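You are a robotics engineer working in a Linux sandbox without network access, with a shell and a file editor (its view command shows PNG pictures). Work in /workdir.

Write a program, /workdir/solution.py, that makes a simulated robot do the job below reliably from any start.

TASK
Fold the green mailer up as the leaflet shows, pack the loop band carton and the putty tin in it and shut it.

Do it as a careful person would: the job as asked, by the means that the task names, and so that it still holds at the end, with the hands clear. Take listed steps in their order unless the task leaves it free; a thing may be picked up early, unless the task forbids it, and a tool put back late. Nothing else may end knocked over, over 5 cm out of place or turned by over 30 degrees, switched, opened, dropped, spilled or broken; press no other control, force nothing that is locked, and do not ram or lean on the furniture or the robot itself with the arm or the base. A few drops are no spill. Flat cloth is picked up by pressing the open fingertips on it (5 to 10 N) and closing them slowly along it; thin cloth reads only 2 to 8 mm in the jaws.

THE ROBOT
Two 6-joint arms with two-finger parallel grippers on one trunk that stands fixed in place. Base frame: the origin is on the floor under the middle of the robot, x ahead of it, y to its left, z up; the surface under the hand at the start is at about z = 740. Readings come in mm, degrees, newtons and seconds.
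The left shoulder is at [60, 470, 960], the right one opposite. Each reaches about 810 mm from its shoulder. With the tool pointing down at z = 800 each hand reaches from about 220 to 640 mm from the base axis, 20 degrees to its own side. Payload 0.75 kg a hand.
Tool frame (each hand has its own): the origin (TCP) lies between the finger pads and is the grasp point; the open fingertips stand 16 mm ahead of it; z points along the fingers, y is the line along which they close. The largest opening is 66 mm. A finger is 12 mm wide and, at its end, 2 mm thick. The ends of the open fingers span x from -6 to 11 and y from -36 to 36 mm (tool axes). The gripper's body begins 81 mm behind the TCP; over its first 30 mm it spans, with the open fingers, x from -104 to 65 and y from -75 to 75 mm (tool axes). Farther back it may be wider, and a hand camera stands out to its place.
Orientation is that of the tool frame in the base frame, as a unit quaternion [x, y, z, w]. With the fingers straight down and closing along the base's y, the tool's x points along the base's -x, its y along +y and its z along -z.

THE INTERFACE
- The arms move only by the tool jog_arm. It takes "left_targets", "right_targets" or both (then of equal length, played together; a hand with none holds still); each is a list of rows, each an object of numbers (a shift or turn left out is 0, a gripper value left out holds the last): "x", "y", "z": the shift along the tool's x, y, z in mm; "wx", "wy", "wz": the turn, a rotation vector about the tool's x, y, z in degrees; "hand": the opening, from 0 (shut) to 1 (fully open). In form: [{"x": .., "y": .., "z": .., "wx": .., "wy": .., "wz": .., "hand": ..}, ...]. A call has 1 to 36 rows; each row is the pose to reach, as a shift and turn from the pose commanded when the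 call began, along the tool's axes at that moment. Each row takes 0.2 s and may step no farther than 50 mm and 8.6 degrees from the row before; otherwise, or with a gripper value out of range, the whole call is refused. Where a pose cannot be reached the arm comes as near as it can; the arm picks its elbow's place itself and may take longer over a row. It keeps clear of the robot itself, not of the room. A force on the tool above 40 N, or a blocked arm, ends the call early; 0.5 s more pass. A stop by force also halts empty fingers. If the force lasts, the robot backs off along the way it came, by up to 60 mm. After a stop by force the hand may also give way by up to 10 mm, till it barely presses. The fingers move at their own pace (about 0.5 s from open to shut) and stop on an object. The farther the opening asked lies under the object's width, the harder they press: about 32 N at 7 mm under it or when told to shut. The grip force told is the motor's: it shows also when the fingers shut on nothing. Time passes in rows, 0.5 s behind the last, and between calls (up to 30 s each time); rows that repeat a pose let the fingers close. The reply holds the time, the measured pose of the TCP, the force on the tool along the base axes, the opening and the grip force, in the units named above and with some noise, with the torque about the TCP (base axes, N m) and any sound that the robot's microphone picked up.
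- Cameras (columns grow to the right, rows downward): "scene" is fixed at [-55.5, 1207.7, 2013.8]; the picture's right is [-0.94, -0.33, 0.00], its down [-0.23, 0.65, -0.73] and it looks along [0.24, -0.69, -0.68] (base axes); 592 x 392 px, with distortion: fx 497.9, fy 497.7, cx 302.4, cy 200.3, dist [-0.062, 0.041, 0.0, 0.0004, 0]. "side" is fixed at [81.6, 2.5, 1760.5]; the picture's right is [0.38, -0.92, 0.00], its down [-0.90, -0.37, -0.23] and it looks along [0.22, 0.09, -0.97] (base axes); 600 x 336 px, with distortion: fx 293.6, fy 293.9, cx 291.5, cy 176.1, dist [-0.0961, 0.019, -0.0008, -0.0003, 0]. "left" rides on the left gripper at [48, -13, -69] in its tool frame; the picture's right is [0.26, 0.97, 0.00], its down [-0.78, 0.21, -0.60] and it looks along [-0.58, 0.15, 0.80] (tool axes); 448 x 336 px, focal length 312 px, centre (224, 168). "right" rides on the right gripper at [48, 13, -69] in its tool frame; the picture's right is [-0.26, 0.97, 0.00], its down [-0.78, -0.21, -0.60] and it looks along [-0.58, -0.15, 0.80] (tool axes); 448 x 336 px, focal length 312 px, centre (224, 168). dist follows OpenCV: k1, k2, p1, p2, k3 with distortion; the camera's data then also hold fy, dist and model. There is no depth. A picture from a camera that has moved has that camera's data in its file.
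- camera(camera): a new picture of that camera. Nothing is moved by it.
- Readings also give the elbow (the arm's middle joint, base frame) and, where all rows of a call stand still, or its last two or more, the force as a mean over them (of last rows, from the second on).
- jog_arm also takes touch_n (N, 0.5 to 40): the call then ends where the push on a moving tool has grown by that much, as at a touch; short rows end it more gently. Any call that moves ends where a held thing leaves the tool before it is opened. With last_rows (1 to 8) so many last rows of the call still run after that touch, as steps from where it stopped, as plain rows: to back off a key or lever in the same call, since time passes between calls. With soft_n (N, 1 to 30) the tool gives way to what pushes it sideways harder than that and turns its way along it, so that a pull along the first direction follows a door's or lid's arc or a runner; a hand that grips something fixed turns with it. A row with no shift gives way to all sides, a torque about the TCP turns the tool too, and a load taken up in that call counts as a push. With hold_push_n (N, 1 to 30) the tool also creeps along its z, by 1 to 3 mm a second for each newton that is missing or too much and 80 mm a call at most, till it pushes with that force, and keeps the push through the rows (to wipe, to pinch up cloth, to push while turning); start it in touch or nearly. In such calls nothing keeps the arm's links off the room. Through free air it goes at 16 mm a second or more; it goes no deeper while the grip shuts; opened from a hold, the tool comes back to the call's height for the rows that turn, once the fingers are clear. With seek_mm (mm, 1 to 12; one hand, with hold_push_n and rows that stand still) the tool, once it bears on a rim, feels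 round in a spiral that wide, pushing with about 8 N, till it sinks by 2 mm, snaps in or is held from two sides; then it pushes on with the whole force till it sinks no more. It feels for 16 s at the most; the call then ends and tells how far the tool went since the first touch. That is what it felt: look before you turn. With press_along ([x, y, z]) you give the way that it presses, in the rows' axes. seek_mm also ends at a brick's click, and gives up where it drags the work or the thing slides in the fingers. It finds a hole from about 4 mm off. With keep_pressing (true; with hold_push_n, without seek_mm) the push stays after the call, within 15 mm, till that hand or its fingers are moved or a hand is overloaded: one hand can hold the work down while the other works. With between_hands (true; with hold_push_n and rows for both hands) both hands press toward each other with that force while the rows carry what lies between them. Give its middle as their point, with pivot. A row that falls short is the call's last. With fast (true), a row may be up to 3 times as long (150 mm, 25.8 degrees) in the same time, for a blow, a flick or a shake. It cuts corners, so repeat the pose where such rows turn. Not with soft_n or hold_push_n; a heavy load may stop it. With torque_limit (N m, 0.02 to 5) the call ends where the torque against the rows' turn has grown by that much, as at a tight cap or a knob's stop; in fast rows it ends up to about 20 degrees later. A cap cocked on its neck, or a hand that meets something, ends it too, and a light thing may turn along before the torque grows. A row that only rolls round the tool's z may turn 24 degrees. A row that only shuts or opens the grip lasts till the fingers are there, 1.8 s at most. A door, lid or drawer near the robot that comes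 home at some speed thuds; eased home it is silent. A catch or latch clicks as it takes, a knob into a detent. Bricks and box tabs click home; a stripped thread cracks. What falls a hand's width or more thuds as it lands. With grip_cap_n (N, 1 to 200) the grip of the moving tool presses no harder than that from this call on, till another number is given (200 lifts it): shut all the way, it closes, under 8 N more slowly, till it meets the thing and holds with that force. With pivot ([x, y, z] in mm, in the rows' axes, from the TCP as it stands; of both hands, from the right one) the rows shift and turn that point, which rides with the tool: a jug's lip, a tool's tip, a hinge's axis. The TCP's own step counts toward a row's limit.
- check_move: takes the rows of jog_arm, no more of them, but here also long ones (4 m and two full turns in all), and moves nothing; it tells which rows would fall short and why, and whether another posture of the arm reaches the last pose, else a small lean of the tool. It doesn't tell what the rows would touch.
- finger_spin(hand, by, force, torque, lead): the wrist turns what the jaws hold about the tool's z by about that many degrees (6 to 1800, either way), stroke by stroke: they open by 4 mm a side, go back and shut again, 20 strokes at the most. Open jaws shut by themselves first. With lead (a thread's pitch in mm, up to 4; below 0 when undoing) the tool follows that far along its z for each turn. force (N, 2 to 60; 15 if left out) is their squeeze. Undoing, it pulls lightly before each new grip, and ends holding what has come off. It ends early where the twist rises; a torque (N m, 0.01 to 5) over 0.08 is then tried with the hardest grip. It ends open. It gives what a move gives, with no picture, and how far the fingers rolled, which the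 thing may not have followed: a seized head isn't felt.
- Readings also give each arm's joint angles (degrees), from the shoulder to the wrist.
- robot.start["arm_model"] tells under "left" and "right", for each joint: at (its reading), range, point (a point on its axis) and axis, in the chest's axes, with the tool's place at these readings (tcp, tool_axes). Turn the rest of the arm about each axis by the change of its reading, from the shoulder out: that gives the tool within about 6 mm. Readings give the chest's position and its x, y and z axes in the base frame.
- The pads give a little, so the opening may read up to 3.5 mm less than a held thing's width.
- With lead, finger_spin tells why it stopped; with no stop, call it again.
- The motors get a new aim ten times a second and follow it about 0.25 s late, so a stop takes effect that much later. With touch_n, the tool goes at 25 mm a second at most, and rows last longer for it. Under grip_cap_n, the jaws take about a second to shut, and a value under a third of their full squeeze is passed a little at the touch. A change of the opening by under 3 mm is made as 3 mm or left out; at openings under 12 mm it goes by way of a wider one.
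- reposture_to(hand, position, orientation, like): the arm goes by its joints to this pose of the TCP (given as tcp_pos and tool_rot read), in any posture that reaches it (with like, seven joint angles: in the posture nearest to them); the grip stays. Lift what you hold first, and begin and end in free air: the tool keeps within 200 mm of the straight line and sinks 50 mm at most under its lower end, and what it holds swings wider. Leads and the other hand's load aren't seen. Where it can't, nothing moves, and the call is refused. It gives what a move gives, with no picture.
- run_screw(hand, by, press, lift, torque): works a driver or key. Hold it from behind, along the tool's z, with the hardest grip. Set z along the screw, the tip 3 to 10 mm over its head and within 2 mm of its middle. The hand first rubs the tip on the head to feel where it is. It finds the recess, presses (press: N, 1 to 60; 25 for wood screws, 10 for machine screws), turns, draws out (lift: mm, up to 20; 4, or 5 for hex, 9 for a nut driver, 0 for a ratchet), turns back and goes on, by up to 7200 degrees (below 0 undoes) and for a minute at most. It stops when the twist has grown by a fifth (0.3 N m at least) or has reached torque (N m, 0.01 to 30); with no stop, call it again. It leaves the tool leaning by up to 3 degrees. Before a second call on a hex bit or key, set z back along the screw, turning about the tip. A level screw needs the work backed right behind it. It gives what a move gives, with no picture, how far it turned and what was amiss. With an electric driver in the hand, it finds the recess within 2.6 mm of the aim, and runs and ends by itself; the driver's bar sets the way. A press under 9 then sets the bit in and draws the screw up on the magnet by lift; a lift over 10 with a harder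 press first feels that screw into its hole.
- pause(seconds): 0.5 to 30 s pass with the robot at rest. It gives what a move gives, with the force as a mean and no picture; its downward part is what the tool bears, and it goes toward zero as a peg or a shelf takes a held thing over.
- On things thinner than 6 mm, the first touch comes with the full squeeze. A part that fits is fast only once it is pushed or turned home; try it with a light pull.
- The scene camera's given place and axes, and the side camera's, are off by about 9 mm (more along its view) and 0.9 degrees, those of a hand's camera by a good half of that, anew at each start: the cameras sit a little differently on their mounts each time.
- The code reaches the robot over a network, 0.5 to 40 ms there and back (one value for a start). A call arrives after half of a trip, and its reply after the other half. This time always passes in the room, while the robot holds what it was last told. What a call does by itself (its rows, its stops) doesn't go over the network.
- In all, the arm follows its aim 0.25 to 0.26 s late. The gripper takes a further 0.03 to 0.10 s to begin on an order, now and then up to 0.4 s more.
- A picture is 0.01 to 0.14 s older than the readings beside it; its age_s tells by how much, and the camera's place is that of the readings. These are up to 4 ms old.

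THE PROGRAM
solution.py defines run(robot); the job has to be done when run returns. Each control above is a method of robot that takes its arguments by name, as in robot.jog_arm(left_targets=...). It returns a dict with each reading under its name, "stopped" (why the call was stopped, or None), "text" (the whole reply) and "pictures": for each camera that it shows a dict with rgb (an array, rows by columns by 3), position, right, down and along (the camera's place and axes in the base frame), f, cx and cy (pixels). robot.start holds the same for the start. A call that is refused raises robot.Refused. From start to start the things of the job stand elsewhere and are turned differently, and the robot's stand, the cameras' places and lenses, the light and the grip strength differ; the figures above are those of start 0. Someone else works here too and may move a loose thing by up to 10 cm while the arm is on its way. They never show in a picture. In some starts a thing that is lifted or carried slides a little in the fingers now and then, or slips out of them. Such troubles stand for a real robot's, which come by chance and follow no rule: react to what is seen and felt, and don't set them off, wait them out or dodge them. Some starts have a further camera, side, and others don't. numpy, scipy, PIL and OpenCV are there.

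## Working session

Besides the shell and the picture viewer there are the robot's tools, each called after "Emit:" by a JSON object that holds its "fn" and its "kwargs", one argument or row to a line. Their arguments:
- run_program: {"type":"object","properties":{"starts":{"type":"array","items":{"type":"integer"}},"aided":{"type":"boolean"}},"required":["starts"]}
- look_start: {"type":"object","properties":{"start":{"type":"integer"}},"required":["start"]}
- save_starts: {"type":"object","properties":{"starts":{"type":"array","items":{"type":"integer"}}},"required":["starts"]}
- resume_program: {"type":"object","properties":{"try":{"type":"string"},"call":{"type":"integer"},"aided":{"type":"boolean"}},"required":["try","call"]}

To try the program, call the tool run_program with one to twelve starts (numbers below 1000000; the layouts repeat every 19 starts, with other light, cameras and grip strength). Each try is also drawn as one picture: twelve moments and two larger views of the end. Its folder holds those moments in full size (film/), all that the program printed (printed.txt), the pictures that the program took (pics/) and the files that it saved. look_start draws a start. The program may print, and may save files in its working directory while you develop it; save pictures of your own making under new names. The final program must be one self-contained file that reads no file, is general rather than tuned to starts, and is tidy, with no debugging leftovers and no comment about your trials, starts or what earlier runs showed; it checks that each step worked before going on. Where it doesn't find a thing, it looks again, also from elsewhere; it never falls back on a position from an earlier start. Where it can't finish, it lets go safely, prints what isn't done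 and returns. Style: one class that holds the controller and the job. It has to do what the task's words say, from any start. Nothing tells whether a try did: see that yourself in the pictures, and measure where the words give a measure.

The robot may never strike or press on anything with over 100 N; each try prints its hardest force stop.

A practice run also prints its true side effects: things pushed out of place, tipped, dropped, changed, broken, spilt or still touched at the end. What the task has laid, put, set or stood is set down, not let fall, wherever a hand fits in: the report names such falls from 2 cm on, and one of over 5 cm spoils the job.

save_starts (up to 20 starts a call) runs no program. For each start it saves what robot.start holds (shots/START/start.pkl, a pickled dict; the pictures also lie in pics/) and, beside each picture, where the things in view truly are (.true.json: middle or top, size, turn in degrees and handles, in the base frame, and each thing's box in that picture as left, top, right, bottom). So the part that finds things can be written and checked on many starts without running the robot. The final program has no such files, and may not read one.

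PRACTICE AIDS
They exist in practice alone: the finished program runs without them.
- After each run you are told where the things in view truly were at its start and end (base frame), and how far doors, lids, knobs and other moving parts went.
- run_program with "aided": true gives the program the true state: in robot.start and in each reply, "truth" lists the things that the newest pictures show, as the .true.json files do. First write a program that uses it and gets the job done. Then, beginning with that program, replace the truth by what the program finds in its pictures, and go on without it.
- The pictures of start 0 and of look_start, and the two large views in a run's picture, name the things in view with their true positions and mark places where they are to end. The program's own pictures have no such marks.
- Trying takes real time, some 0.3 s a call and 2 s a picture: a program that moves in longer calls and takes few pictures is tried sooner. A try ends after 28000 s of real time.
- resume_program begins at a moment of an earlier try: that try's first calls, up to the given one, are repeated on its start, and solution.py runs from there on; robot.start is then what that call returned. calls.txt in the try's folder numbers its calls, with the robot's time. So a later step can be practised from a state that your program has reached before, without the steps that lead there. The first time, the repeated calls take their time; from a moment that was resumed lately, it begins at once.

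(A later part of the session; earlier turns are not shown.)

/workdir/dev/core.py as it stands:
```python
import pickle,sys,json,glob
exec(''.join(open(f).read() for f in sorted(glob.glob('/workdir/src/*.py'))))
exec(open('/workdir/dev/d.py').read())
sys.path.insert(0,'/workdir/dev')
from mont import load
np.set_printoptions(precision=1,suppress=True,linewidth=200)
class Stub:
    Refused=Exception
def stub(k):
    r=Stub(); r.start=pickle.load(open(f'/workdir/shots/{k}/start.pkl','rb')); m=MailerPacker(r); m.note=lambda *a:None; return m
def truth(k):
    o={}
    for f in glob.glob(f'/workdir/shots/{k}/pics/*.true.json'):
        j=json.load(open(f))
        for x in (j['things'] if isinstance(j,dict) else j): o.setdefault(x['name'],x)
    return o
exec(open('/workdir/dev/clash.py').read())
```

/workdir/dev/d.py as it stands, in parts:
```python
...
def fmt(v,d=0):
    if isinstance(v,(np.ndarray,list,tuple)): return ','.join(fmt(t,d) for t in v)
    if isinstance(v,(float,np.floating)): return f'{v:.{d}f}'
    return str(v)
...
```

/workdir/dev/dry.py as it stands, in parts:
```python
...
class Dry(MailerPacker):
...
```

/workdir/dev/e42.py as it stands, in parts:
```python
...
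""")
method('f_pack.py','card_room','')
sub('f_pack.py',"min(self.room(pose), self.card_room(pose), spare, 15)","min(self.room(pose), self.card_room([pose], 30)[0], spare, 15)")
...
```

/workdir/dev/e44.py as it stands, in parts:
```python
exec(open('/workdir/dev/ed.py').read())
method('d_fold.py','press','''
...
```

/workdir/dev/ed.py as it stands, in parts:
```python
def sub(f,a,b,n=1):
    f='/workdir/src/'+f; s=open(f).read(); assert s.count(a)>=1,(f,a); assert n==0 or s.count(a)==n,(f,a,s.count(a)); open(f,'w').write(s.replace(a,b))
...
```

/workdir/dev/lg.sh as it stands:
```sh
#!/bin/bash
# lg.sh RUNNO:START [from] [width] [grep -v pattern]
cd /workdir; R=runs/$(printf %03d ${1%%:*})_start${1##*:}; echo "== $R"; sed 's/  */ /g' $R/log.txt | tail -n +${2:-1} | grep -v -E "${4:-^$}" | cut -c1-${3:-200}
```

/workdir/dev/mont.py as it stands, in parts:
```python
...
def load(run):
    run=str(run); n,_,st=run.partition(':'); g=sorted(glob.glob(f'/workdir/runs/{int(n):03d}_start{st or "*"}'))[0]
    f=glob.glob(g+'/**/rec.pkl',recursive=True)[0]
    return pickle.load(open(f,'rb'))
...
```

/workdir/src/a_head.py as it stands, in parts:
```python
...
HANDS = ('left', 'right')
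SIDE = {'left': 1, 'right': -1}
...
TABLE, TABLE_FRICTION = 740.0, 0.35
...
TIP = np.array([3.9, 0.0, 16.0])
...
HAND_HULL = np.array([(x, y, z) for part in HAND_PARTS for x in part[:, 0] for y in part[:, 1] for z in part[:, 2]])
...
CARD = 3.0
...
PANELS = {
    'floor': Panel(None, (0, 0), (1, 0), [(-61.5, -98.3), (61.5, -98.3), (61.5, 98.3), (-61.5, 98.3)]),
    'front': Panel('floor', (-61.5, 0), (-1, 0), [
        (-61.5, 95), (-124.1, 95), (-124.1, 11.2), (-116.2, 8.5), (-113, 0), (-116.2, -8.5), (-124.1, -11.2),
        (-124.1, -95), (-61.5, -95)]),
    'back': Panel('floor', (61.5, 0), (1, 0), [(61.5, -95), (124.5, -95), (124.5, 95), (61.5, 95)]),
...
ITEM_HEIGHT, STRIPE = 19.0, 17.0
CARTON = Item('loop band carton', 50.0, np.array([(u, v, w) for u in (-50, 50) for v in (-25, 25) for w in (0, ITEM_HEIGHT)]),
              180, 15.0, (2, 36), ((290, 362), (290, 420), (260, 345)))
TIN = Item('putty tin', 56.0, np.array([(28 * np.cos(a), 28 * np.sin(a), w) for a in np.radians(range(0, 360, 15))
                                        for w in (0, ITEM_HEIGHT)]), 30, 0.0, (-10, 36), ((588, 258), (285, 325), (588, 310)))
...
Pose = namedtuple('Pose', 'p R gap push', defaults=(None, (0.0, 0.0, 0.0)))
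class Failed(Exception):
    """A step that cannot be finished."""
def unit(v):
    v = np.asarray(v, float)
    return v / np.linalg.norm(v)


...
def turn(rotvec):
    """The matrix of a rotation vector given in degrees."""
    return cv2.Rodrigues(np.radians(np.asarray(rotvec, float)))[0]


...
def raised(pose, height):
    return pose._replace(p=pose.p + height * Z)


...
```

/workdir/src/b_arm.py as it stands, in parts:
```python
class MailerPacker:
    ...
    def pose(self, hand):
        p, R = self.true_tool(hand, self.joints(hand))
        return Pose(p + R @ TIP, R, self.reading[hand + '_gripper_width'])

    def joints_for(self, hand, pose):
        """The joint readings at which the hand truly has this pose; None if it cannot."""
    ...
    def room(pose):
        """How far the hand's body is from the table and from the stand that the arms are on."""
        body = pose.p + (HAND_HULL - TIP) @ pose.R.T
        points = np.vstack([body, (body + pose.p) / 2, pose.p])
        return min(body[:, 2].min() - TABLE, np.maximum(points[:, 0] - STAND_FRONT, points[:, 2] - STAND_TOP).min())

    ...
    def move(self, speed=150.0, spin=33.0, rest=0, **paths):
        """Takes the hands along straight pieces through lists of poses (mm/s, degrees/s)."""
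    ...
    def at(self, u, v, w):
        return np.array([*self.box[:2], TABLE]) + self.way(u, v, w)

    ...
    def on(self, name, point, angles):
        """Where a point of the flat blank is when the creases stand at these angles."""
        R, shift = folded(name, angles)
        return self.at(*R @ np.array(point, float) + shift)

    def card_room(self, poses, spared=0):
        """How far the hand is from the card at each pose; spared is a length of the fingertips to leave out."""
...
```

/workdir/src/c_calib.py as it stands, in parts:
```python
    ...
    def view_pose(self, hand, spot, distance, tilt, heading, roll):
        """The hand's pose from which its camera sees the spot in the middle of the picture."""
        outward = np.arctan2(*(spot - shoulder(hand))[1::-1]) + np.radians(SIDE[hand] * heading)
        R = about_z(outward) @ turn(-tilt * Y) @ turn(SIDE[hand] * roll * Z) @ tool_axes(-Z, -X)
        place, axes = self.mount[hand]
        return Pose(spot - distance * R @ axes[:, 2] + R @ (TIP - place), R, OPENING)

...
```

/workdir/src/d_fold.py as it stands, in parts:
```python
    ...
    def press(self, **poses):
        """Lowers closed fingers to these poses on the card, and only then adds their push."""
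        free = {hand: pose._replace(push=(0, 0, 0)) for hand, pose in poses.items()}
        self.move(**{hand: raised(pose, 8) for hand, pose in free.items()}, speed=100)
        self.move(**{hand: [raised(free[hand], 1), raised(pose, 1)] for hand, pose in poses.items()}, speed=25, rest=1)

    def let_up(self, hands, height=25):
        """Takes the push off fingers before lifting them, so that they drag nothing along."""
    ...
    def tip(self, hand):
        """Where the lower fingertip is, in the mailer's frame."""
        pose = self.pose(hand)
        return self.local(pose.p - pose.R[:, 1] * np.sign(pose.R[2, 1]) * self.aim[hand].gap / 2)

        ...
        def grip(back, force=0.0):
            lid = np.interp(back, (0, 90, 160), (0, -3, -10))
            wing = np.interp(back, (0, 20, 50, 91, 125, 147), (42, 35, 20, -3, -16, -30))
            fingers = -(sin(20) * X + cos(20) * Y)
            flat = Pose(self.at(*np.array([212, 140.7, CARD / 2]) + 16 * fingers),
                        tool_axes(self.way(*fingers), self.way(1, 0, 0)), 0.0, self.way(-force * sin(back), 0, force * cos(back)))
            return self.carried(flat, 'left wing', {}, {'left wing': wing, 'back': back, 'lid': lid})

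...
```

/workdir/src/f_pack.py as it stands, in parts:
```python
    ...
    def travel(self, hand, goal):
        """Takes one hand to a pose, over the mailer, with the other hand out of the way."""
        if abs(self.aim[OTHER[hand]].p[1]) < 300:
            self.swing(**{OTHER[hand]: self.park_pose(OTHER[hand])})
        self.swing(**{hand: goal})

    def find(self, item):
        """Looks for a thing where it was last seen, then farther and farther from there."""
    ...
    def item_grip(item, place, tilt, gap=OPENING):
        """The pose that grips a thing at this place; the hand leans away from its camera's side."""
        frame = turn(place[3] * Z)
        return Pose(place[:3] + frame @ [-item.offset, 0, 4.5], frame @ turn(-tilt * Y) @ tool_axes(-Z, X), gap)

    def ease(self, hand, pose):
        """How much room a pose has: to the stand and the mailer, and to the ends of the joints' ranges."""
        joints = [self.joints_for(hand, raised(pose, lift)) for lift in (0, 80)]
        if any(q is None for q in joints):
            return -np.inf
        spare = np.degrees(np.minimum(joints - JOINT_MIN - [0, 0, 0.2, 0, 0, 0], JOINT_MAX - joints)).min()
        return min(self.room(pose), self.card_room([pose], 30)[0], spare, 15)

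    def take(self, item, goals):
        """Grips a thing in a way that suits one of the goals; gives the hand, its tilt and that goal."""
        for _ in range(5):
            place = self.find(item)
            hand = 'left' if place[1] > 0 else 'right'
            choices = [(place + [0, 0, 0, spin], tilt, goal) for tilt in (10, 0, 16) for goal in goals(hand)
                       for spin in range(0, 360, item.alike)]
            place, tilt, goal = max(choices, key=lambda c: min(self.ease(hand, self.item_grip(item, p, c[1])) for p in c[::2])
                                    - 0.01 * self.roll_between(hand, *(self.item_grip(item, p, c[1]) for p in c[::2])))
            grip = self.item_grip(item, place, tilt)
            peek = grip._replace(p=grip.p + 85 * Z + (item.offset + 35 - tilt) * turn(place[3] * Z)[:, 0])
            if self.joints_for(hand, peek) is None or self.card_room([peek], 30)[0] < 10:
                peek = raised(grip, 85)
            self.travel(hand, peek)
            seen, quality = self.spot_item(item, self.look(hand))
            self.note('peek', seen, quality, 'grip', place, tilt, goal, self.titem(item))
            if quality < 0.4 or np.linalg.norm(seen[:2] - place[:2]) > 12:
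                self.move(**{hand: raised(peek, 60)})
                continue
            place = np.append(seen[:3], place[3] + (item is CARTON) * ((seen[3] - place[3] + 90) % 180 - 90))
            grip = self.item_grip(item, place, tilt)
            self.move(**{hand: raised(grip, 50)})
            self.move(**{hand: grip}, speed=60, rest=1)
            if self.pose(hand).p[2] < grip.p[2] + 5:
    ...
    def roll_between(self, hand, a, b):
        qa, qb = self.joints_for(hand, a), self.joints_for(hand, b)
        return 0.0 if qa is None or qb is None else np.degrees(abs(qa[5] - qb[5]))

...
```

```bash
cd /workdir; python3 - <<'E'
import glob,re
for f in sorted(glob.glob('runs/06[4-7]_start*/log.txt')):
    st='';out={}
    for l in open(f):
        w=l.split()
        if len(w)<2: continue
        if w[1]=='SNAP': st=w[2]
        if w[1]=='pry':
            m=re.search(r'@(\d+),(-?\d+),\d+ y(-?\d+)',l)
            out.setdefault(st,[]).append('%s|%s|y%s'%(w[2][:4],w[3].split(',')[0][:4],m[3]))
    print(f[5:-8],' '.join(f"{k}:{len(v)}" for k,v in out.items()),' '.join(out.get('back',[])))
E
python3 - <<'E'
import pickle
r=pickle.load(open('/workdir/runs/067_start7/rec.pkl','rb'))
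for x in r:
    if x['n'] in (98,99): print(x['reply']['stopped'], [l for l in x['reply']['text'].split('\n') if 'force' in l or 'torque' in l or 'tcp' in l or 'heard' in l])
E
```

```text
064_start11  
064_start14 aside:2 back:1 ears:1 right:1 8.23|-4.2|y-2
064_start3 aside:1 back:5 6.27|11.6|y-4 12.0|-0.9|y-5 20.4|8.49|y-1 21.2|9.04|y-1 20.5|9.07|y-1
064_start7 aside:1 back:5 ears:1 right:1 7.59|9.39|y-2 13.3|-2.9|y-4 18.2|9.60|y-4 19.1|9.51|y-4 18.1|8.24|y-4
065_start0 aside:2 back:2 ears:1 right:1 6.75|12.6|y-3 15.7|0.56|y-3
065_start1 aside:2 back:1 ears:1 right:1 8.05|-3.8|y-2
065_start11 aside:2 back:1 ears:1 right:1 6.07|-4.1|y-2
065_start12 aside:2 
065_start3 aside:1 back:5 ears:1 5.91|11.3|y-1 8.27|11.7|y-2 10.2|11.4|y-4 6.20|11.9|y-5 13.7|0.94|y-7
065_start5  
065_start7 aside:2 back:2 ears:1 7.03|9.83|y-2 10.5|-3.2|y-3
065_start9 aside:1 back:2 ears:1 right:1 5.78|11.2|y-1 6.83|-4.4|y-2
066_start10 aside:2 back:3 ears:1 right:1 8.64|12.2|y-4 10.4|11.4|y-4 11.7|-3.5|y-6
066_start12 aside:1 back:2 ears:1 right:1 7.20|10.3|y-3 10.8|-3.1|y-5
066_start13 aside:1 back:2 ears:2 7.62|13.4|y0 12.8|-1.7|y-2
066_start15  
066_start16 aside:1 back:2 ears:1 right:1 7.43|11.3|y-2 10.9|-3.4|y-3
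066_start17  
066_start18 aside:1 back:1 ears:1 6.40|-3.7|y-2
066_start2 aside:1 back:2 ears:1 right:1 6.75|10.5|y-6 11.6|-3.1|y-9
066_start4  
066_start5 aside:2 back:2 ears:1 5.09|13.3|y0 14.2|0.36|y-1
066_start6 aside:2 back:1 ears:1 right:1 5.92|-3.6|y-3
066_start8 aside:1 back:2 ears:5 7.30|11.2|y-2 12.3|-1.2|y-4
067_start13 aside:2 back:2 ears:1 right:1 6.80|10.6|y-2 11.4|-2.5|y-4
067_start14 aside:1 back:1 ears:1 right:1 8.29|-4.6|y0
067_start15 aside:1 back:4 ears:1 right:1 6.39|10.3|y-4 9.07|9.57|y-4 10.9|10.5|y-6 7.77|-1.6|y-7
067_start17 aside:2 back:1 ears:1 right:1 6.55|-4.1|y-2
067_start18 aside:1 back:3 ears:1 right:1 5.88|11.4|y-1 9.10|12.2|y-2 10.8|-2.7|y-4
067_start20 aside:1 back:2 ears:1 right:1 5.95|10.5|y-4 11.1|-1.5|y-5
067_start21 aside:1 back:2 ears:1 right:1 6.66|12.9|y-1 16.1|0.49|y-2
067_start3 aside:1 back:2 ears:1 right:1 7.66|13.4|y-2 16.6|0.83|y-2
067_start4 aside:2 back:1 ears:1 right:1 4.63|-3.2|y-1
067_start5 aside:2 back:1 ears:1 right:1 5.78|-4.5|y0
067_start7 aside:1 back:3 ears:1 right:1 7.08|10.7|y-3 10.9|9.76|y-7 14.7|12.8|y-8
067_start8 aside:1 back:1 ears:1 right:1 6.09|-3.2|y-1
None ['left_tcp_pos: [273.7, 139.6, 757.4]', 'left_ft_force: [0.8, 1.8, 13.5]', 'left_wrist_torque: [-0.11, 0.23, -0.03]', 'left_finger_force: 15.1', 'right_tcp_pos: [353.8, -41.0, 761.7]', 'right_ft_force: [1.2, 0.4, 12.6]', 'right_wrist_torque: [-0.06, 0.28, 0.11]', 'right_finger_force: 15.9']
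stopped in row 8 (left hand): the force on the tool passed its limit at 40 N (the readings are from after the stop); the commanded pose is now the measured one ['left_tcp_pos: [324.4, 117.4, 758.1]', 'left_ft_force: [9.2, -8.8, -1.5]', 'left_wrist_torque: [0.12, 0.2, -0.22]', 'left_finger_force: 0.0', 'right_tcp_pos: [366.2, -75.8, 764.6]', 'right_ft_force: [-9.1, -7.6, 3.6]', 'right_wrist_torque: [0.11, -0.16, -0.2]', 'right_finger_force: 15.6', 'stopped in row 8 (left hand): the force on the tool passed its limit at 40 N (the readings are from after the stop); the commanded pose is now the measured one']
```

```bash
cd /workdir; cat dev/ang.py; python3 dev/ang.py 67:15 122-150 left FW | cut -c1-170; python3 dev/ang.py 67:4 120-137 left FW | cut -c1-170; bash dev/lg.sh 67:4 | grep -E "chink|pry" | cut -c1-60
```

```text
exec(open('/workdir/dev/core.py').read())
rec=load(sys.argv[1]); a,b=map(int,sys.argv[2].split('-')); h=sys.argv[3]; keys=sys.argv[4].split(','); d=stub(16)
for r in rec:
    if a<=r['n']<=b and 'aim' in r:
        d.reading=r['reply']; d.errors=r['errors']; d.box=r['box']; p=d.pose(h); A=Pose(*r['aim'][h]); B=about_z(-np.radians(d.box[2])); t={}; at=''
        for x in r['reply'].get('truth',[]):
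            if x['name']=='green mailer': at='@%d,%d y%d'%(*x['centre'][:2],x['yaw']+90)
            elif 'now' in x: t[''.join(w[0] for w in x['name'].split()[2:]).upper()]=x['now']
        print(r['n'],'aim',fmt(d.local(A.p)),'g',fmt(A.gap),'err',fmt(B@(p.p-A.p)),'F',fmt(B@r['reply'][h+'_ft_force']),at,' '.join(f'{k}:{t[k]:.0f}' for k in keys if k in t))
122 aim -96,-30,76 g 66 err -2,-1,1 F -6,12,2 @407,1 y-2 FW:0
123 aim -96,-30,14 g 66 err -1,-1,2 F -0,-2,5 @407,1 y-2 FW:0
124 aim -96,-30,6 g 66 err -1,-0,-0 F 2,-6,7 @407,1 y-2 FW:0
125 aim -92,-30,5 g 66 err 1,1,1 F -13,18,4 @408,1 y-2 FW:0
126 aim -90,-29,9 g 66 err -0,0,-2 F 1,-12,-8 @408,1 y-2 FW:1
127 aim -90,-29,10 g 66 err 0,0,-1 F 4,-19,-9 @409,1 y-2 FW:2
128 aim -96,-30,9 g 66 err 2,-1,0 F 6,-12,-6 @409,1 y-2 FW:1
129 aim -97,-30,11 g 66 err -1,-0,0 F -0,2,7 @409,1 y-2 FW:1
130 aim -93,-30,10 g 66 err 2,2,1 F -8,9,2 @409,1 y-2 FW:1
131 aim -73,-28,56 g 66 err 10,4,3 F 0,-0,-8 @413,1 y-4 FW:0
132 aim -107,-30,42 g 66 err 1,1,-0 F 7,-18,-6 @413,1 y-4 FW:0
133 aim -96,-30,14 g 66 err 2,1,1 F -7,15,2 @413,1 y-4 FW:0
134 aim -96,-30,6 g 66 err 3,-2,2 F 1,-2,3 @413,1 y-4 FW:0
135 aim -92,-30,8 g 66 err 4,1,0 F -6,6,2 @413,1 y-4 FW:0
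136 aim -88,-29,11 g 66 err 13,7,-1 F 5,-11,-7 @413,1 y-4 FW:0
137 aim -88,-29,12 g 66 err 15,6,3 F 4,-6,-7 @413,1 y-4 FW:0
138 aim -96,-30,9 g 66 err 1,0,1 F 9,-19,-7 @413,1 y-4 FW:0
139 aim -97,-30,11 g 66 err -1,-1,-0 F 1,-5,7 @413,1 y-4 FW:0
140 aim -93,-30,10 g 66 err 5,1,1 F -6,8,4 @414,1 y-4 FW:0
141 aim -70,-29,55 g 66 err 10,4,2 F 0,-0,-8 @414,1 y-4 FW:1
142 aim -107,-30,42 g 66 err 0,-0,0 F 7,-18,-5 @414,1 y-4 FW:1
143 aim -96,-30,14 g 66 err 2,1,3 F -6,14,1 @414,1 y-4 FW:1
144 aim -96,-30,6 g 66 err 0,-1,1 F -3,8,4 @414,1 y-4 FW:1
145 aim -92,-30,6 g 66 err 5,2,1 F -10,15,1 @414,1 y-5 FW:1
146 aim -86,-28,10 g 66 err 0,0,-0 F -5,3,-5 @415,1 y-5 FW:3
147 aim -96,-30,9 g 66 err 2,-0,1 F 9,-19,-6 @415,1 y-5 FW:2
148 aim -97,-30,11 g 66 err 0,-2,-0 F 1,-6,7 @415,1 y-5 FW:2
149 aim -93,-30,10 g 66 err 7,3,1 F -9,16,4 @416,0 y-5 FW:1
150 aim -68,-28,55 g 66 err 10,4,4 F 0,0,-7 @417,0 y-6 FW:3
120 aim -143,157,202 g 66 err 2,-1,1 F 1,-3,-5 @407,0 y0 FW:0
123 aim -96,-30,76 g 66 err -2,-2,1 F -7,16,0 @407,0 y0 FW:0
124 aim -96,-30,76 g 66 err -2,-2,1 F -6,15,0 @407,0 y0 FW:0
125 aim -96,-30,76 g 66 err -2,-2,0 F -7,14,1 @407,0 y0 FW:0
126 aim -96,-30,14 g 66 err -1,-2,-0 F -0,-0,3 @408,0 y0 FW:0
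127 aim -96,-30,6 g 66 err -2,-0,-1 F -6,13,6 @408,0 y0 FW:0
128 aim -92,-30,5 g 66 err 0,-1,1 F -12,18,5 @408,0 y0 FW:0
129 aim -92,-30,9 g 66 err -0,-0,-2 F 3,-16,-10 @408,0 y0 FW:1
130 aim -92,-30,10 g 66 err -0,-0,-3 F -1,-8,-9 @408,0 y0 FW:1
131 aim -92,-30,11 g 66 err -0,-0,-3 F -1,-7,-10 @408,0 y0 FW:2
132 aim -96,-30,9 g 66 err 2,-1,-0 F 9,-19,-7 @408,0 y0 FW:1
133 aim -97,-30,11 g 66 err -1,-1,-0 F 2,-7,8 @409,0 y0 FW:1
134 aim -93,-30,10 g 66 err 1,-0,1 F -10,17,4 @409,0 y0 FW:1
135 aim -75,-30,55 g 66 err -3,1,-6 F -2,-7,-10 @411,0 y-1 FW:38
136 aim -107,-30,42 g 66 err 1,-1,-1 F 6,-19,-5 @411,0 y-1 FW:14
137 aim -107,-30,42 g 66 err 1,-1,-1 F 5,-15,-5 @411,1 y-1 FW:14
82 chink 4.00 @288,31,742 y10 t0
85 pry 5.00 -1.99,-6.63,1.54 @288,32,742 y10 t0 LLW:4.8
92 chink 4.00 @288,32,742 y10 t0 LLW:7.1
95 pry 7.07 -0.77,-1.30,-2.84 @288,31,742 y10 t0 LLW:47.6
132 chink 5.00 @408,0,741 y0 t0 BW:88.7 RBE:-35.6
135 pry 4.63 -3.25,1.78,-6.15 @411,0,742 y-1 t0 BW:88.6 FW:3
207 chink 5.00 @404,-8,742 y0 t0 BW:88.2 FW:87.5 LBE:84.9 LF
210 pry 5.53 0.36,1.47,1.45 @404,-8,742 y0 t0 BW:88.2 FW:87 
245 chink 5.00 @405,-8,744 y-2 t2 BW:88.3 FW:88 LBE:84.7 LFE
248 pry 7.21 0.55,-2.38,1.08 @406,-9,743 y-3 t1 FW:88 LBE:85
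```

```bash
cd /workdir; cat > dev/t23.py <<'E'
exec(open('/workdir/dev/core.py').read())
import glob
for f in sorted(glob.glob('runs/%s_start*'%sys.argv[1])):
    no,st=re.search(r'(\d+)_start(\d+)',f).groups()
    rec=load(f'{int(no)}:{st}'); d=stub(16); out=[]; 
    res={int(l.split()[0]):float(l.split()[3].split(',')[0]) for l in open(f+'/log.txt') if len(l.split())>3 and l.split()[1]=='pry'}
    for r in rec:
        if 'aim' in r and r['kind']=='jog_arm' and r['tag']==sys.argv[2]:
            for h in HANDS:
                A=Pose(*r['aim'][h])
                if A.gap==66 and np.allclose(A.push[:2],0) and -6<A.push[2]<-1:
                    d.reading=r['reply']; d.errors=r['errors']; d.box=r['box']; d.aim[h]=A
                    out.append('%.1f/%.0f'%(d.tip(h)[2],r['reply'][h+'_ft_force'][2]))
            if r['n'] in res: out.append('OK |' if res[r['n']]<5 else 'XX |')
    print(st,' '.join(out))
E
python3 dev/t23.py '06[67]' front; echo; python3 dev/t23.py '067' back; cat dev/dry.py | head -60; cat dev/t21.py | head -20
```

```text
10 0.5/9 0.6/8 XX | 2.2/5 0.7/11 XX | 1.0/3 0.8/8 OK |
12 0.4/6 0.8/8 XX | 0.3/7 0.6/9 OK |
13 1.0/7 1.3/6 XX | 1.2/4 1.0/10 OK |
15 
16 0.4/7 0.7/8 XX | 0.5/4 0.5/7 OK |
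17 
18 0.5/11 1.0/6 OK |
2 0.3/7 0.7/9 XX | 0.3/5 0.6/7 OK |
4 
5 0.7/5 0.8/8 XX | 1.7/3 0.8/7 OK |
6 0.7/7 1.1/6 OK |
8 1.7/8 2.0/8 XX | 1.9/7 1.9/11 OK |
13 0.0/6 0.6/8 XX | 0.6/5 0.4/9 OK |
14 0.9/9 1.3/9 OK |
15 0.2/7 0.6/7 XX | 2.6/3 0.5/7 XX | 1.1/4 0.5/7 XX | 0.2/9 0.5/10 OK |
17 0.3/9 0.6/8 OK |
18 0.6/6 1.1/7 XX | 0.7/4 0.7/8 XX | 0.7/9 1.0/7 OK |
20 0.3/7 0.9/8 XX | 1.7/5 0.7/10 OK |
21 0.3/9 0.2/7 XX | 2.2/2 0.5/6 OK |
3 -0.3/6 -0.1/6 XX | -0.4/7 -0.3/8 OK |
4 -0.0/6 0.3/8 OK |
5 0.6/7 1.0/8 OK |
7 0.8/6 1.2/7 XX | 0.9/5 1.1/11 XX | 1.2/4 1.2/12 XX |
8 0.3/7 0.7/6 OK |

13 0.7/8 1.1/9 OK | 0.7/6 1.1/10 OK |
14 0.7/6 0.9/10 OK |
15 -0.0/6 0.1/8 OK |
17 0.8/8 1.2/11 OK | 0.9/8 1.1/12 OK |
18 0.6/10 0.7/11 OK |
20 0.4/7 0.5/8 OK |
21 0.3/5 0.5/11 OK |
3 0.6/8 1.1/10 OK |
4 0.5/10 0.9/11 OK | 0.8/5 0.8/9 OK |
5 0.2/7 0.5/11 OK | 0.3/6 0.4/11 OK |
7 1.3/6 1.4/10 OK |
8 -0.3/8 0.1/7 OK |
exec(open('/workdir/dev/core.py').read())
import inspect as _i
class _R:
    def __init__(s,d): s.d=d
    def pause(s,**k): return s.d.reading
class Dry(MailerPacker):
    lim=6
    def __init__(s,box,angles={}):
        MailerPacker.__init__(s,stub(16).robot); s.robot=_R(s); s.box=np.array(box,float); s.angles.update(angles); s.lines={}; s.T=0
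        s.aim={h:s.park_pose(h) for h in HANDS}
    def note(s,*a): pass
    def tsum(s): return ''
    def shot(s,*a,**k): pass
    def locate(s,*a,**k): pass
    def pose(s,h): return s.aim[h] if h in s.aim and hasattr(s,'lines') else MailerPacker.pose(s,h)
    def joints(s,h): return s.joints_for(h,s.aim[h]) if hasattr(s,'lines') else MailerPacker.joints(s,h)
    def motor_rows(s,h,poses): return [(p,0,0) for p in poses]
    def play(s,plan):
        fr=[f for f in _i.stack()[2:] if f.function not in('move','swing','withdraw','press','hold','let_up','<module>')]
        where=' '.join(f'{f.function}:{f.lineno}' for f in fr[:2][::-1]) if fr else 'top'
        n=len(next(iter(plan.values()))); s.T+=n*0.2+0.5; bad={}
        for k in list(range(0,n,2))+[n-1]:
            for h,rows in plan.items(): s.aim[h]=rows[k][0]
            for h in plan:
                p=s.aim[h]; j=jmargin(h,p)
                if j<0: q=inverse(h,p.p-p.R@TIP,p.R); bad[h[0]+' joints']=min(bad.get(h[0]+' joints',(99,)),(j,fmt(np.degrees(q)) if q is not None else ''))
                for g,a,b in card_gap(s,p,s.angles,('table',)):
                    if g<s.lim and (a!='finger' or (s.fingers and b not in s.touch and g<2)): key=f'{h[0]} {a}/{b}'; bad[key]=min(bad.get(key,(99,)),(g,k/n))
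            g,a,b=hand_gap(s.aim['left'],s.aim['right'])
            if g<20: bad['hh']=min(bad.get('hh',(99,)),(g,a+'/'+b))
        if bad: print(where,'; '.join(f'{k} {fmt(v[0])} ({fmt(v[1],1)})' for k,v in bad.items()))
        return 0
    fingers=False; touch=()
exec(open('/workdir/dev/dry.py').read())
for h in HANDS:
  d=Dry((402,-2,0),{'back':84,'front':87,**{f'{x} {e} ear':86 for x in HANDS for e in('front','back')},'left wing':-6}); d.note=lambda *a:print('  ',*a); d.fingers=True; d.touch=('flap','front')
  d.aim[OTHER[h]]=d.clamp_pose(OTHER[h],87,0); d.aim[h]=d.watch_pose(h)
  d.right_back(h); s=d.aim[h]; g=d.finger(h,(-10,232*SIDE[h],70),80,0,OPENING)
  P=d.steps({h:d.free_path(h,g)},75,30)[h]; print(h,d.card_room(P).round(), min(card_gap(d,p,d.angles)[0] for p in P))
  full={n:90 for n in PANELS if n.startswith(h) and 'wing' not in n}; d.angles.update(full)
  pose=d.roller(h,90,180,117,28,astride=1); d.aim[h]=pose._replace(p=pose.p+d.way(-35,0,80),gap=40.)
  P=d.steps({h:d.free_path(h,raised(d.finger(h,(-5,90.5*SIDE[h],68),75,90,roll=180),70))},75,30)[h]; print(d.card_room(P).round(),min(hand_gap(p,d.aim[OTHER[h]]) for p in P))
```

```bash
cd /workdir; grep -h -c "" runs/067*/printed.txt | head -3; for f in runs/06[4-7]_*/log.txt; do grep -E "carried False|slid -?[3-9]|slid -?[1-9][0-9]|gripped" $f | awk -v f=$f '$2!="gripped" || ($3<44 || $3>60) {print f,$0}' | cut -c1-170; done; for s in 3 4 5 7 8 13 14 17 18 20 21; do bash dev/lg.sh 67:$s 1 250 | grep -E "peek|carried|packed -" | sed -E 's/grip .* T / T /' | tr '\n' '|' | cut -c1-900; echo; done | head -4
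```

```text
0
0
0
runs/064_start3/log.txt 53 slid -3.51,0.00,-1.32,-9.52 0.57
runs/064_start7/log.txt     raise Failed(f'the {item.name} could not be gripped')
runs/064_start7/log.txt <run_path>.Failed: the putty tin could not be gripped
runs/065_start11/log.txt 55 slid -3.62,0.00,-2.11,-7.75 0.55
runs/065_start11/log.txt 380 slid -14.60,0.00,-5.92,-14.11 0.60
runs/065_start12/log.txt 55 slid -11.62,0.00,-6.68,-13.02 0.61
runs/065_start3/log.txt 50 gripped 43.90 0.10
runs/065_start3/log.txt 63 slid -4.59,0.00,-4.75,-8.43 0.62
runs/065_start9/log.txt 80 slid -9.90,0.00,-7.49,-14.11 0.62
runs/066_start12/log.txt 55 slid -12.00,0.00,-7.19,-13.02 0.61
runs/066_start12/log.txt 308 slid -11.35,0.00,-8.05,-8.03 0.62
runs/066_start13/log.txt 55 slid -5.62,0.00,-6.67,9.12 0.50
runs/066_start16/log.txt 297 slid -18.98,0.00,-7.94,-13.83 0.77
runs/066_start2/log.txt 355 slid -3.84,0.00,1.11,-8.27 0.46
runs/066_start5/log.txt 76 carried False 2.65,-3.77,26.74 T 445,-220,749 y29 t0
runs/066_start6/log.txt 284 slid -18.98,0.00,-6.65,-14.11 0.72
runs/067_start14/log.txt 254 slid -18.60,0.00,-7.06,-14.79 0.69
runs/067_start18/log.txt 322 slid -17.73,0.00,-7.51,-13.99 0.73
runs/067_start21/log.txt 301 slid -18.44,0.00,-7.33,-13.95 0.71
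runs/067_start3/log.txt 50 gripped 43.90 0.10
runs/067_start3/log.txt 63 slid 3.03,0.00,2.22,-2.39 0.56
runs/067_start4/log.txt 281 slid -16.48,0.00,-10.11,-13.95 0.66
47 peek 479.05,318.09,740.00,105.54 0.82  T 475,318,749 y-75 t0|57 peek 575.43,325.18,740.00,-67.50 0.90  T 571,325,749 y-68 t0|64 carried True -0.01,0.97,-0.53 T 284,364,750 y179 t1|77 peek 244.33,-263.73,740.00,0.00 0.75  T 238,-265,749 y-142 t0|83 carried True 3.57,-2.66,0.85 T 586,-262,751 y127 t0|297 peek 287.51,363.47,740.00,0.00 0.94  T 284,364,749 y179 t0|307 carried True -0.51,-1.52,-0.05 T 396,30,755 y0 t0|318 packed -49.54,25.22,3.00 50.53,75.36,22.00|323 peek 592.80,-259.60,740.00,0.00 0.60  T 586,-261,749 y127 t0|332 carried True -0.39,-0.07,-0.88 T 384,-40,754 y127 t0|343 packed -39.01,-64.23,3.00 16.99,-8.23,22.00|

51 peek 457.67,-271.31,740.00,0.00 0.55  T 453,-277,749 y-178 t0|57 carried True 0.66,-1.25,-0.46 T 584,-265,750 y-178 t0|271 peek 266.73,417.28,740.00,51.38 0.91  T 268,416,749 y51 t0|282 carried True 15.76,1.31,0.17 T 421,31,754 y180 t1|293 packed -44.20,7.31,3.00 58.29,62.48,22.00|298 peek 588.47,-259.59,740.00,0.00 0.59  T 583,-265,749 y-178 t0|307 carried True -0.02,1.27,0.51 T 398,-37,754 y179 t0|318 packed -39.01,-63.34,3.00 16.92,-7.40,22.00|
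```

```bash
cd /workdir; for s in 3 4 5 7 8 13 14 17 18 20 21; do echo "== $s: $(bash dev/lg.sh 67:$s 1 300 | grep -E ' LOC ' | tail -1 | cut -c1-120) $(python3 - <<E
import pickle
r=pickle.load(open('runs/067_start$s/rec.pkl','rb'))
t={}
for x in r:
    for y in x['reply'].get('truth',[]): t[y['name']]=y
print(' '.join('%s:%s'%(''.join(w[0] for w in k.split()[2:]).upper(),v['now']) for k,v in t.items() if 'now' in v), r[-1]['reply'].get('t') or r[-2]['reply'].get('t'))
E
)"; done
```

```text
== 3: 388 LOC 406,-6,-1 d 1.3,0.8,0.2 sh 0.81 L=90(91) TF=91(88) RWT=88(93) RIW=92(86) RFE:89.5 FW:89.2 ROW:89.6 RWT:93.0 RIW:86.4 RBE:89.6 BW:91.1 LOW:89.6 LBE:89.6 LWT:88.8 LFE:89.5 LIW:90.6 LLW:89.0 L:91.1 TF:88.5 RLW:89.0 847.4
== 4: 360 LOC 421,0,-3 d 2.4,3.4,0.2 sh 0.76 L=90(91) TF=90(88) RBE:89.6 RWT:90.4 ROW:89.6 RIW:89.3 RLW:88.6 RFE:89.5 LIW:89.6 LWT:89.7 LBE:89.6 BW:91.1 LOW:89.6 LLW:89.0 LFE:89.5 FW:89.2 L:91.1 TF:88.5 808.0
== 5: 380 LOC 406,-7,-2 d 1.3,2.0,-0.8 sh 0.84 L=90(92) TF=90(88) LFE:89.5 LWT:89.1 LOW:89.6 LIW:90.3 LBE:89.6 FW:89.3 ROW:89.6 RWT:90.3 RBE:89.5 RIW:89.1 RFE:89.5 BW:90.7 RLW:89.0 L:91.5 LLW:89.0 TF:88.1 833.8
== 7: 417 LOC 408,-7,-2 d 0.6,3.5,-0.9 sh 0.85 L=89(91) TF=89(88) RWT:90.8 ROW:89.6 RIW:89.0 RBE:89.6 RFE:89.5 BW:91.0 RLW:88.5 FW:89.2 LOW:89.6 LBE:89.6 L:91.2 LWT:89.5 LLW:89.0 LIW:89.8 TF:88.3 LFE:89.5 892.4
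== 8: 360 LOC 402,-8,1 d 1.6,0.4,-0.1 sh 0.76 L=89(91) TF=89(88) LBE:89.6 LLW:89.0 BW:91.1 LOW:89.6 LWT:90.2 L:91.1 RFE:89.5 LIW:89.1 RWT:89.7 ROW:89.6 RIW:89.7 TF:88.5 LFE:89.5 FW:89.2 RBE:89.6 RLW:88.9 805.5
== 13: 390 LOC 413,-4,-1 d 1.4,0.4,-1.0 sh 0.88 L=90(91) TF=91(88) LWT:89.5 LOW:89.6 LBE:89.6 LIW:89.8 LFE:89.5 LLW:89.0 BW:91.0 FW:89.2 L:91.2 TF:88.4 RBE:89.6 ROW:89.6 RIW:89.5 RWT:89.9 RFE:89.5 RLW:89.0 849.1
== 14: 336 LOC 409,-4,-2 d 0.0,0.1,0.0 sh 0.85 L=89(92) TF=90(88) LIW:89.7 LWT:89.7 RBE:89.6 RWT:90.7 ROW:89.6 RIW:88.7 LBE:89.6 LOW:89.6 LFE:89.5 LLW:89.0 FW:89.3 BW:90.7 L:91.5 RFE:89.5 TF:88.1 RLW:88.9 761.4
== 17: 387 LOC 406,-6,-1 d 0.4,0.1,-0.2 sh 0.87 L=90(91) TF=91(88) LFE:89.5 FW:89.3 ROW:89.6 RWT:89.6 LOW:89.6 RIW:89.7 RBE:89.6 LWT:90.4 LIW:89.0 RFE:89.5 BW:91.0 LBE:89.6 RLW:89.0 L:91.2 LLW:89.0 TF:88.4 839.4
== 18: 411 LOC 421,-5,-3 d 0.4,2.7,-0.5 sh 0.86 L=89(92) TF=89(88) LIW:91.1 LWT:88.3 ROW:89.6 LOW:89.6 LBE:89.6 FW:89.3 RFE:89.5 BW:90.7 RWT:91.2 RBE:89.6 RIW:88.5 LFE:89.5 LLW:89.0 L:91.5 TF:88.1 RLW:88.6 865.2
== 20: 351 LOC 407,-9,2 d -0.3,1.6,-0.6 sh 0.85 L=89(91) TF=89(88) LIW:89.2 LWT:90.1 ROW:89.6 LOW:89.6 RWT:90.5 RIW:88.9 RBE:89.6 LBE:89.6 RFE:89.5 LFE:89.5 FW:89.3 BW:91.0 LLW:89.0 L:91.2 TF:88.4 RLW:89.0 786.5
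== 21: 378 LOC 418,-8,-3 d 1.4,-0.8,-0.1 sh 0.87 L=91(92) TF=91(88) LIW:89.0 LWT:90.4 LFE:89.5 LOW:89.6 LBE:89.6 ROW:89.6 RWT:90.1 RIW:89.2 RBE:89.5 RFE:89.5 RLW:89.0 FW:89.3 BW:90.7 L:91.5 LLW:89.0 TF:88.1 836.5
```

View /workdir/runs/067_start20/film.png

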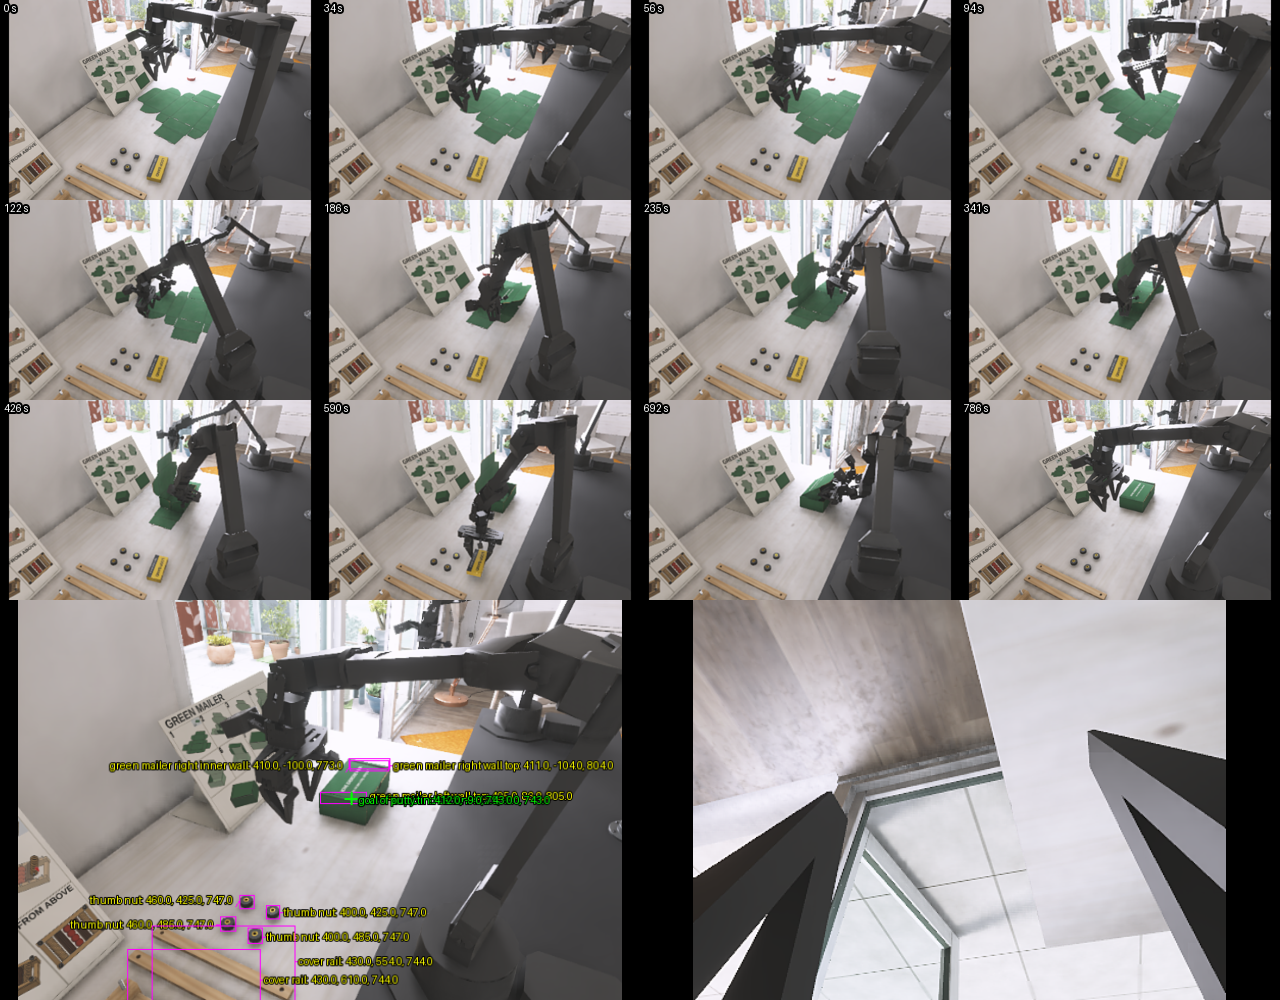

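```bash
cd /workdir; cp -r src dev/src_067; cat dev/ed.py | head -20; python3 - <<'E'
exec(open('/workdir/dev/ed.py').read())
sub('b_arm','''        """How far the hand's body is from the table and from the stand that the arms are on."""
        body = pose.p + (HAND_HULL - TIP) @ pose.R.T
        points = np.vstack([body, (body + pose.p) / 2, pose.p])
''','''        """How far the hand's body is from the table, and the whole hand from the stand that the arms are on."""
        body = pose.p + (HAND_HULL - TIP) @ pose.R.T
        tips = pose.p + np.outer(np.sign(HAND_HULL[:, 1]) * (pose.gap / 2 + 2), pose.R[:, 1])
        points = np.linspace(tips, body, 13).reshape(-1, 3)
''')
E
grep -n "def room" -A8 src/b_arm.py
```

```text
def sub(f,a,b,n=1):
    f='/workdir/src/'+f; s=open(f).read(); assert s.count(a)>=1,(f,a); assert n==0 or s.count(a)==n,(f,a,s.count(a)); open(f,'w').write(s.replace(a,b))
def method(f,name,new):
    import re
    f='/workdir/src/'+f; s=open(f).read(); i=s.index(f'    def {name}(')
    m=re.search(r'\n    (def |@static|# -----)',s[i+5:]); j=i+5+m.start()+1 if m else len(s)
    open(f,'w').write(s[:i]+(new.strip('\n')+'\n'+('\n' if m else '') if new.strip() else '')+s[j:])
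64:    def room(pose):
65-        """How far the hand's body is from the table and from the stand that the arms are on."""
66-        body = pose.p + (HAND_HULL - TIP) @ pose.R.T
67-        points = np.vstack([body, (body + pose.p) / 2, pose.p])
68-        return min(body[:, 2].min() - TABLE, np.maximum(points[:, 0] - STAND_FRONT, points[:, 2] - STAND_TOP).min())
69-
70-    # ---------------------------------------------------------------- moving
71-
72-    def order(self, control, **arguments):Traceback (most recent call last):
  File "<stdin>", line 2, in <module>
  File "<string>", line 2, in sub
FileNotFoundError: [Errno 2] No such file or directory: '/workdir/src/b_arm'
```

```bash
cd /workdir; python3 - <<'E'
exec(open('/workdir/dev/ed.py').read())
sub('b_arm.py','''        """How far the hand's body is from the table and from the stand that the arms are on."""
        body = pose.p + (HAND_HULL - TIP) @ pose.R.T
        points = np.vstack([body, (body + pose.p) / 2, pose.p])
''','''        """How far the hand's body is from the table, and the whole hand from the stand that the arms are on."""
        body = pose.p + (HAND_HULL - TIP) @ pose.R.T
        tips = pose.p + np.outer(np.sign(HAND_HULL[:, 1]) * (pose.gap / 2 + 2), pose.R[:, 1])
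        points = np.linspace(tips, body, 13).reshape(-1, 3)
''')
sub('f_pack.py','''        for _ in range(5):
            place = self.find(item)
            hand = 'left' if place[1] > 0 else 'right'
            choices''','''        for _ in range(6):
            place = self.find(item)
            hand = 'left' if place[1] > 0 else 'right'
            choices''')
sub('f_pack.py','''            grip = self.item_grip(item, place, tilt)
            peek = grip._replace(p=grip.p + 85 * Z + (item.offset + 35 - tilt) * turn(place[3] * Z)[:, 0])
            if self.joints_for(hand, peek) is None or self.card_room([peek], 30)[0] < 10:
''','''            grip = self.item_grip(item, place, tilt)
            if self.ease(hand, grip) < 5:
                self.draw_out(hand, item, place)
                continue
            peek = grip._replace(p=grip.p + 85 * Z + (item.offset + 35 - tilt) * turn(place[3] * Z)[:, 0])
            if self.joints_for(hand, peek) is None or min(self.room(peek), self.card_room([peek], 30)[0]) < 10:
''')
sub('f_pack.py','''    def take(self, item, goals):''','''    def draw_out(self, hand, item, place):
        """Slides a thing that the open hand cannot get at toward the middle of the hand's reach, with a finger on it."""
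        top, way = place[:3] + ITEM_HEIGHT * Z, [310, 320 * SIDE[hand], place[2]] - place[:3]
        way *= min(1.0, 60 / (np.linalg.norm(way) + 1e-6))
        pose = max((Pose(top, self.view_pose(hand, top, 0, tilt, heading, 0).R, 0.0)
                    for tilt in (0, -15, 15, -30, 30, 42) for heading in (0, 35, -35)),
                   key=lambda pose: min(self.ease(hand, pose), self.ease(hand, pose._replace(p=top + way))))
        if self.ease(hand, pose) < 5:
            raise Failed(f'the {item.name} lies out of reach')
        self.travel(hand, raised(pose, 90))
        self.press(**{hand: pose._replace(push=-4 * Z)})
        self.move(**{hand: pose._replace(p=top + way, push=1.5 * unit(way) - 4 * Z)}, speed=40, rest=1)
        self.let_up([hand], 90)
        self.places[item.name] = top + way

    def take(self, item, goals):''')
E
cat > dev/t24.py <<'E'
exec(open('/workdir/dev/dry.py').read())
import json,glob
full={n:90 for n in PANELS if n.split()[0] in HANDS and 'wing' not in n}; full.update(back=89,front=89)
def best(d,item,place,goals):
    hand='left' if place[1]>0 else 'right'
    ch=[(place+[0,0,0,s],t,g) for t in (10,0,16) for g in goals(hand) for s in range(0,360,item.alike)]
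    p,t,g=max(ch,key=lambda c:min(d.ease(hand,d.item_grip(item,p,c[1])) for p in c[::2])-0.01*d.roll_between(hand,*(d.item_grip(item,p,c[1]) for p in c[::2])))
    return '%s t%d e%.0f/%.0f'%(fmt(p),t,d.ease(hand,d.item_grip(item,p,t)),d.ease(hand,d.item_grip(item,g,t)))
for s in range(19):
    T={}
    for f in glob.glob(f'shots/{s}/pics/*.true.json'):
        j=json.load(open(f)); 
        for x in (j if isinstance(j,list) else j.get('things',j.get('truth',[]))): T[x['name']]=x
    out=[]
    for item in (CARTON,TIN):
        x=T[item.name]; place=np.array([*x['centre'][:2],TABLE,x['yaw']*(item is CARTON)],float)
        d=Dry((402,-2,0),full)
        out.append(best(d,item,place,lambda hand:[np.append(d.at(item.berth[0],item.berth[1]*SIDE[hand],CARD),0.)]))
    print(s,' | '.join(out))
E
sh dev/go.sh; python3 dev/t24.py
```

```text
0 416,370,740,153 t10 e15/11 | 296,-256,740,300 t10 e15/14
1 302,439,740,100 t10 e15/11 | 421,-266,740,330 t10 e15/14
2 395,333,740,117 t10 e15/11 | 337,-236,740,0 t10 e15/14
3 475,318,740,105 t10 e15/11 | 238,-265,740,180 t10 e13/14
4 268,416,740,231 t10 e15/11 | 453,-277,740,330 t10 e15/14
5 378,310,740,353 t10 e15/11 | 369,-231,740,0 t10 e15/14
6 304,412,740,12 t0 e11/10 | 384,-285,740,0 t10 e15/14
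7 318,348,740,154 t10 e15/11 | 349,-255,740,0 t10 e15/14
8 442,305,740,152 t10 e15/11 | 386,-280,740,0 t10 e15/14
9 332,306,740,98 t10 e15/11 | 398,-368,740,330 t10 e15/14
10 435,308,740,94 t10 e15/11 | 603,-268,740,0 t10 e15/14
11 330,305,740,8 t10 e11/11 | 463,-272,740,330 t10 e15/14
12 244,296,740,160 t10 e15/11 | 368,-322,740,330 t10 e15/14
13 222,337,740,147 t16 e8/5 | 533,-242,740,330 t10 e15/14
14 303,402,740,47 t0 e15/10 | 317,-344,740,330 t10 e15/14
15 217,363,740,-98 t10 e-17/11 | 345,-275,740,0 t10 e15/14
16 234,358,740,175 t10 e15/11 | 430,-255,740,330 t10 e15/14
17 335,343,740,40 t10 e15/11 | 423,-277,740,330 t10 e15/14
18 348,343,740,99 t10 e15/11 | 562,-261,740,330 t10 e15/14
```

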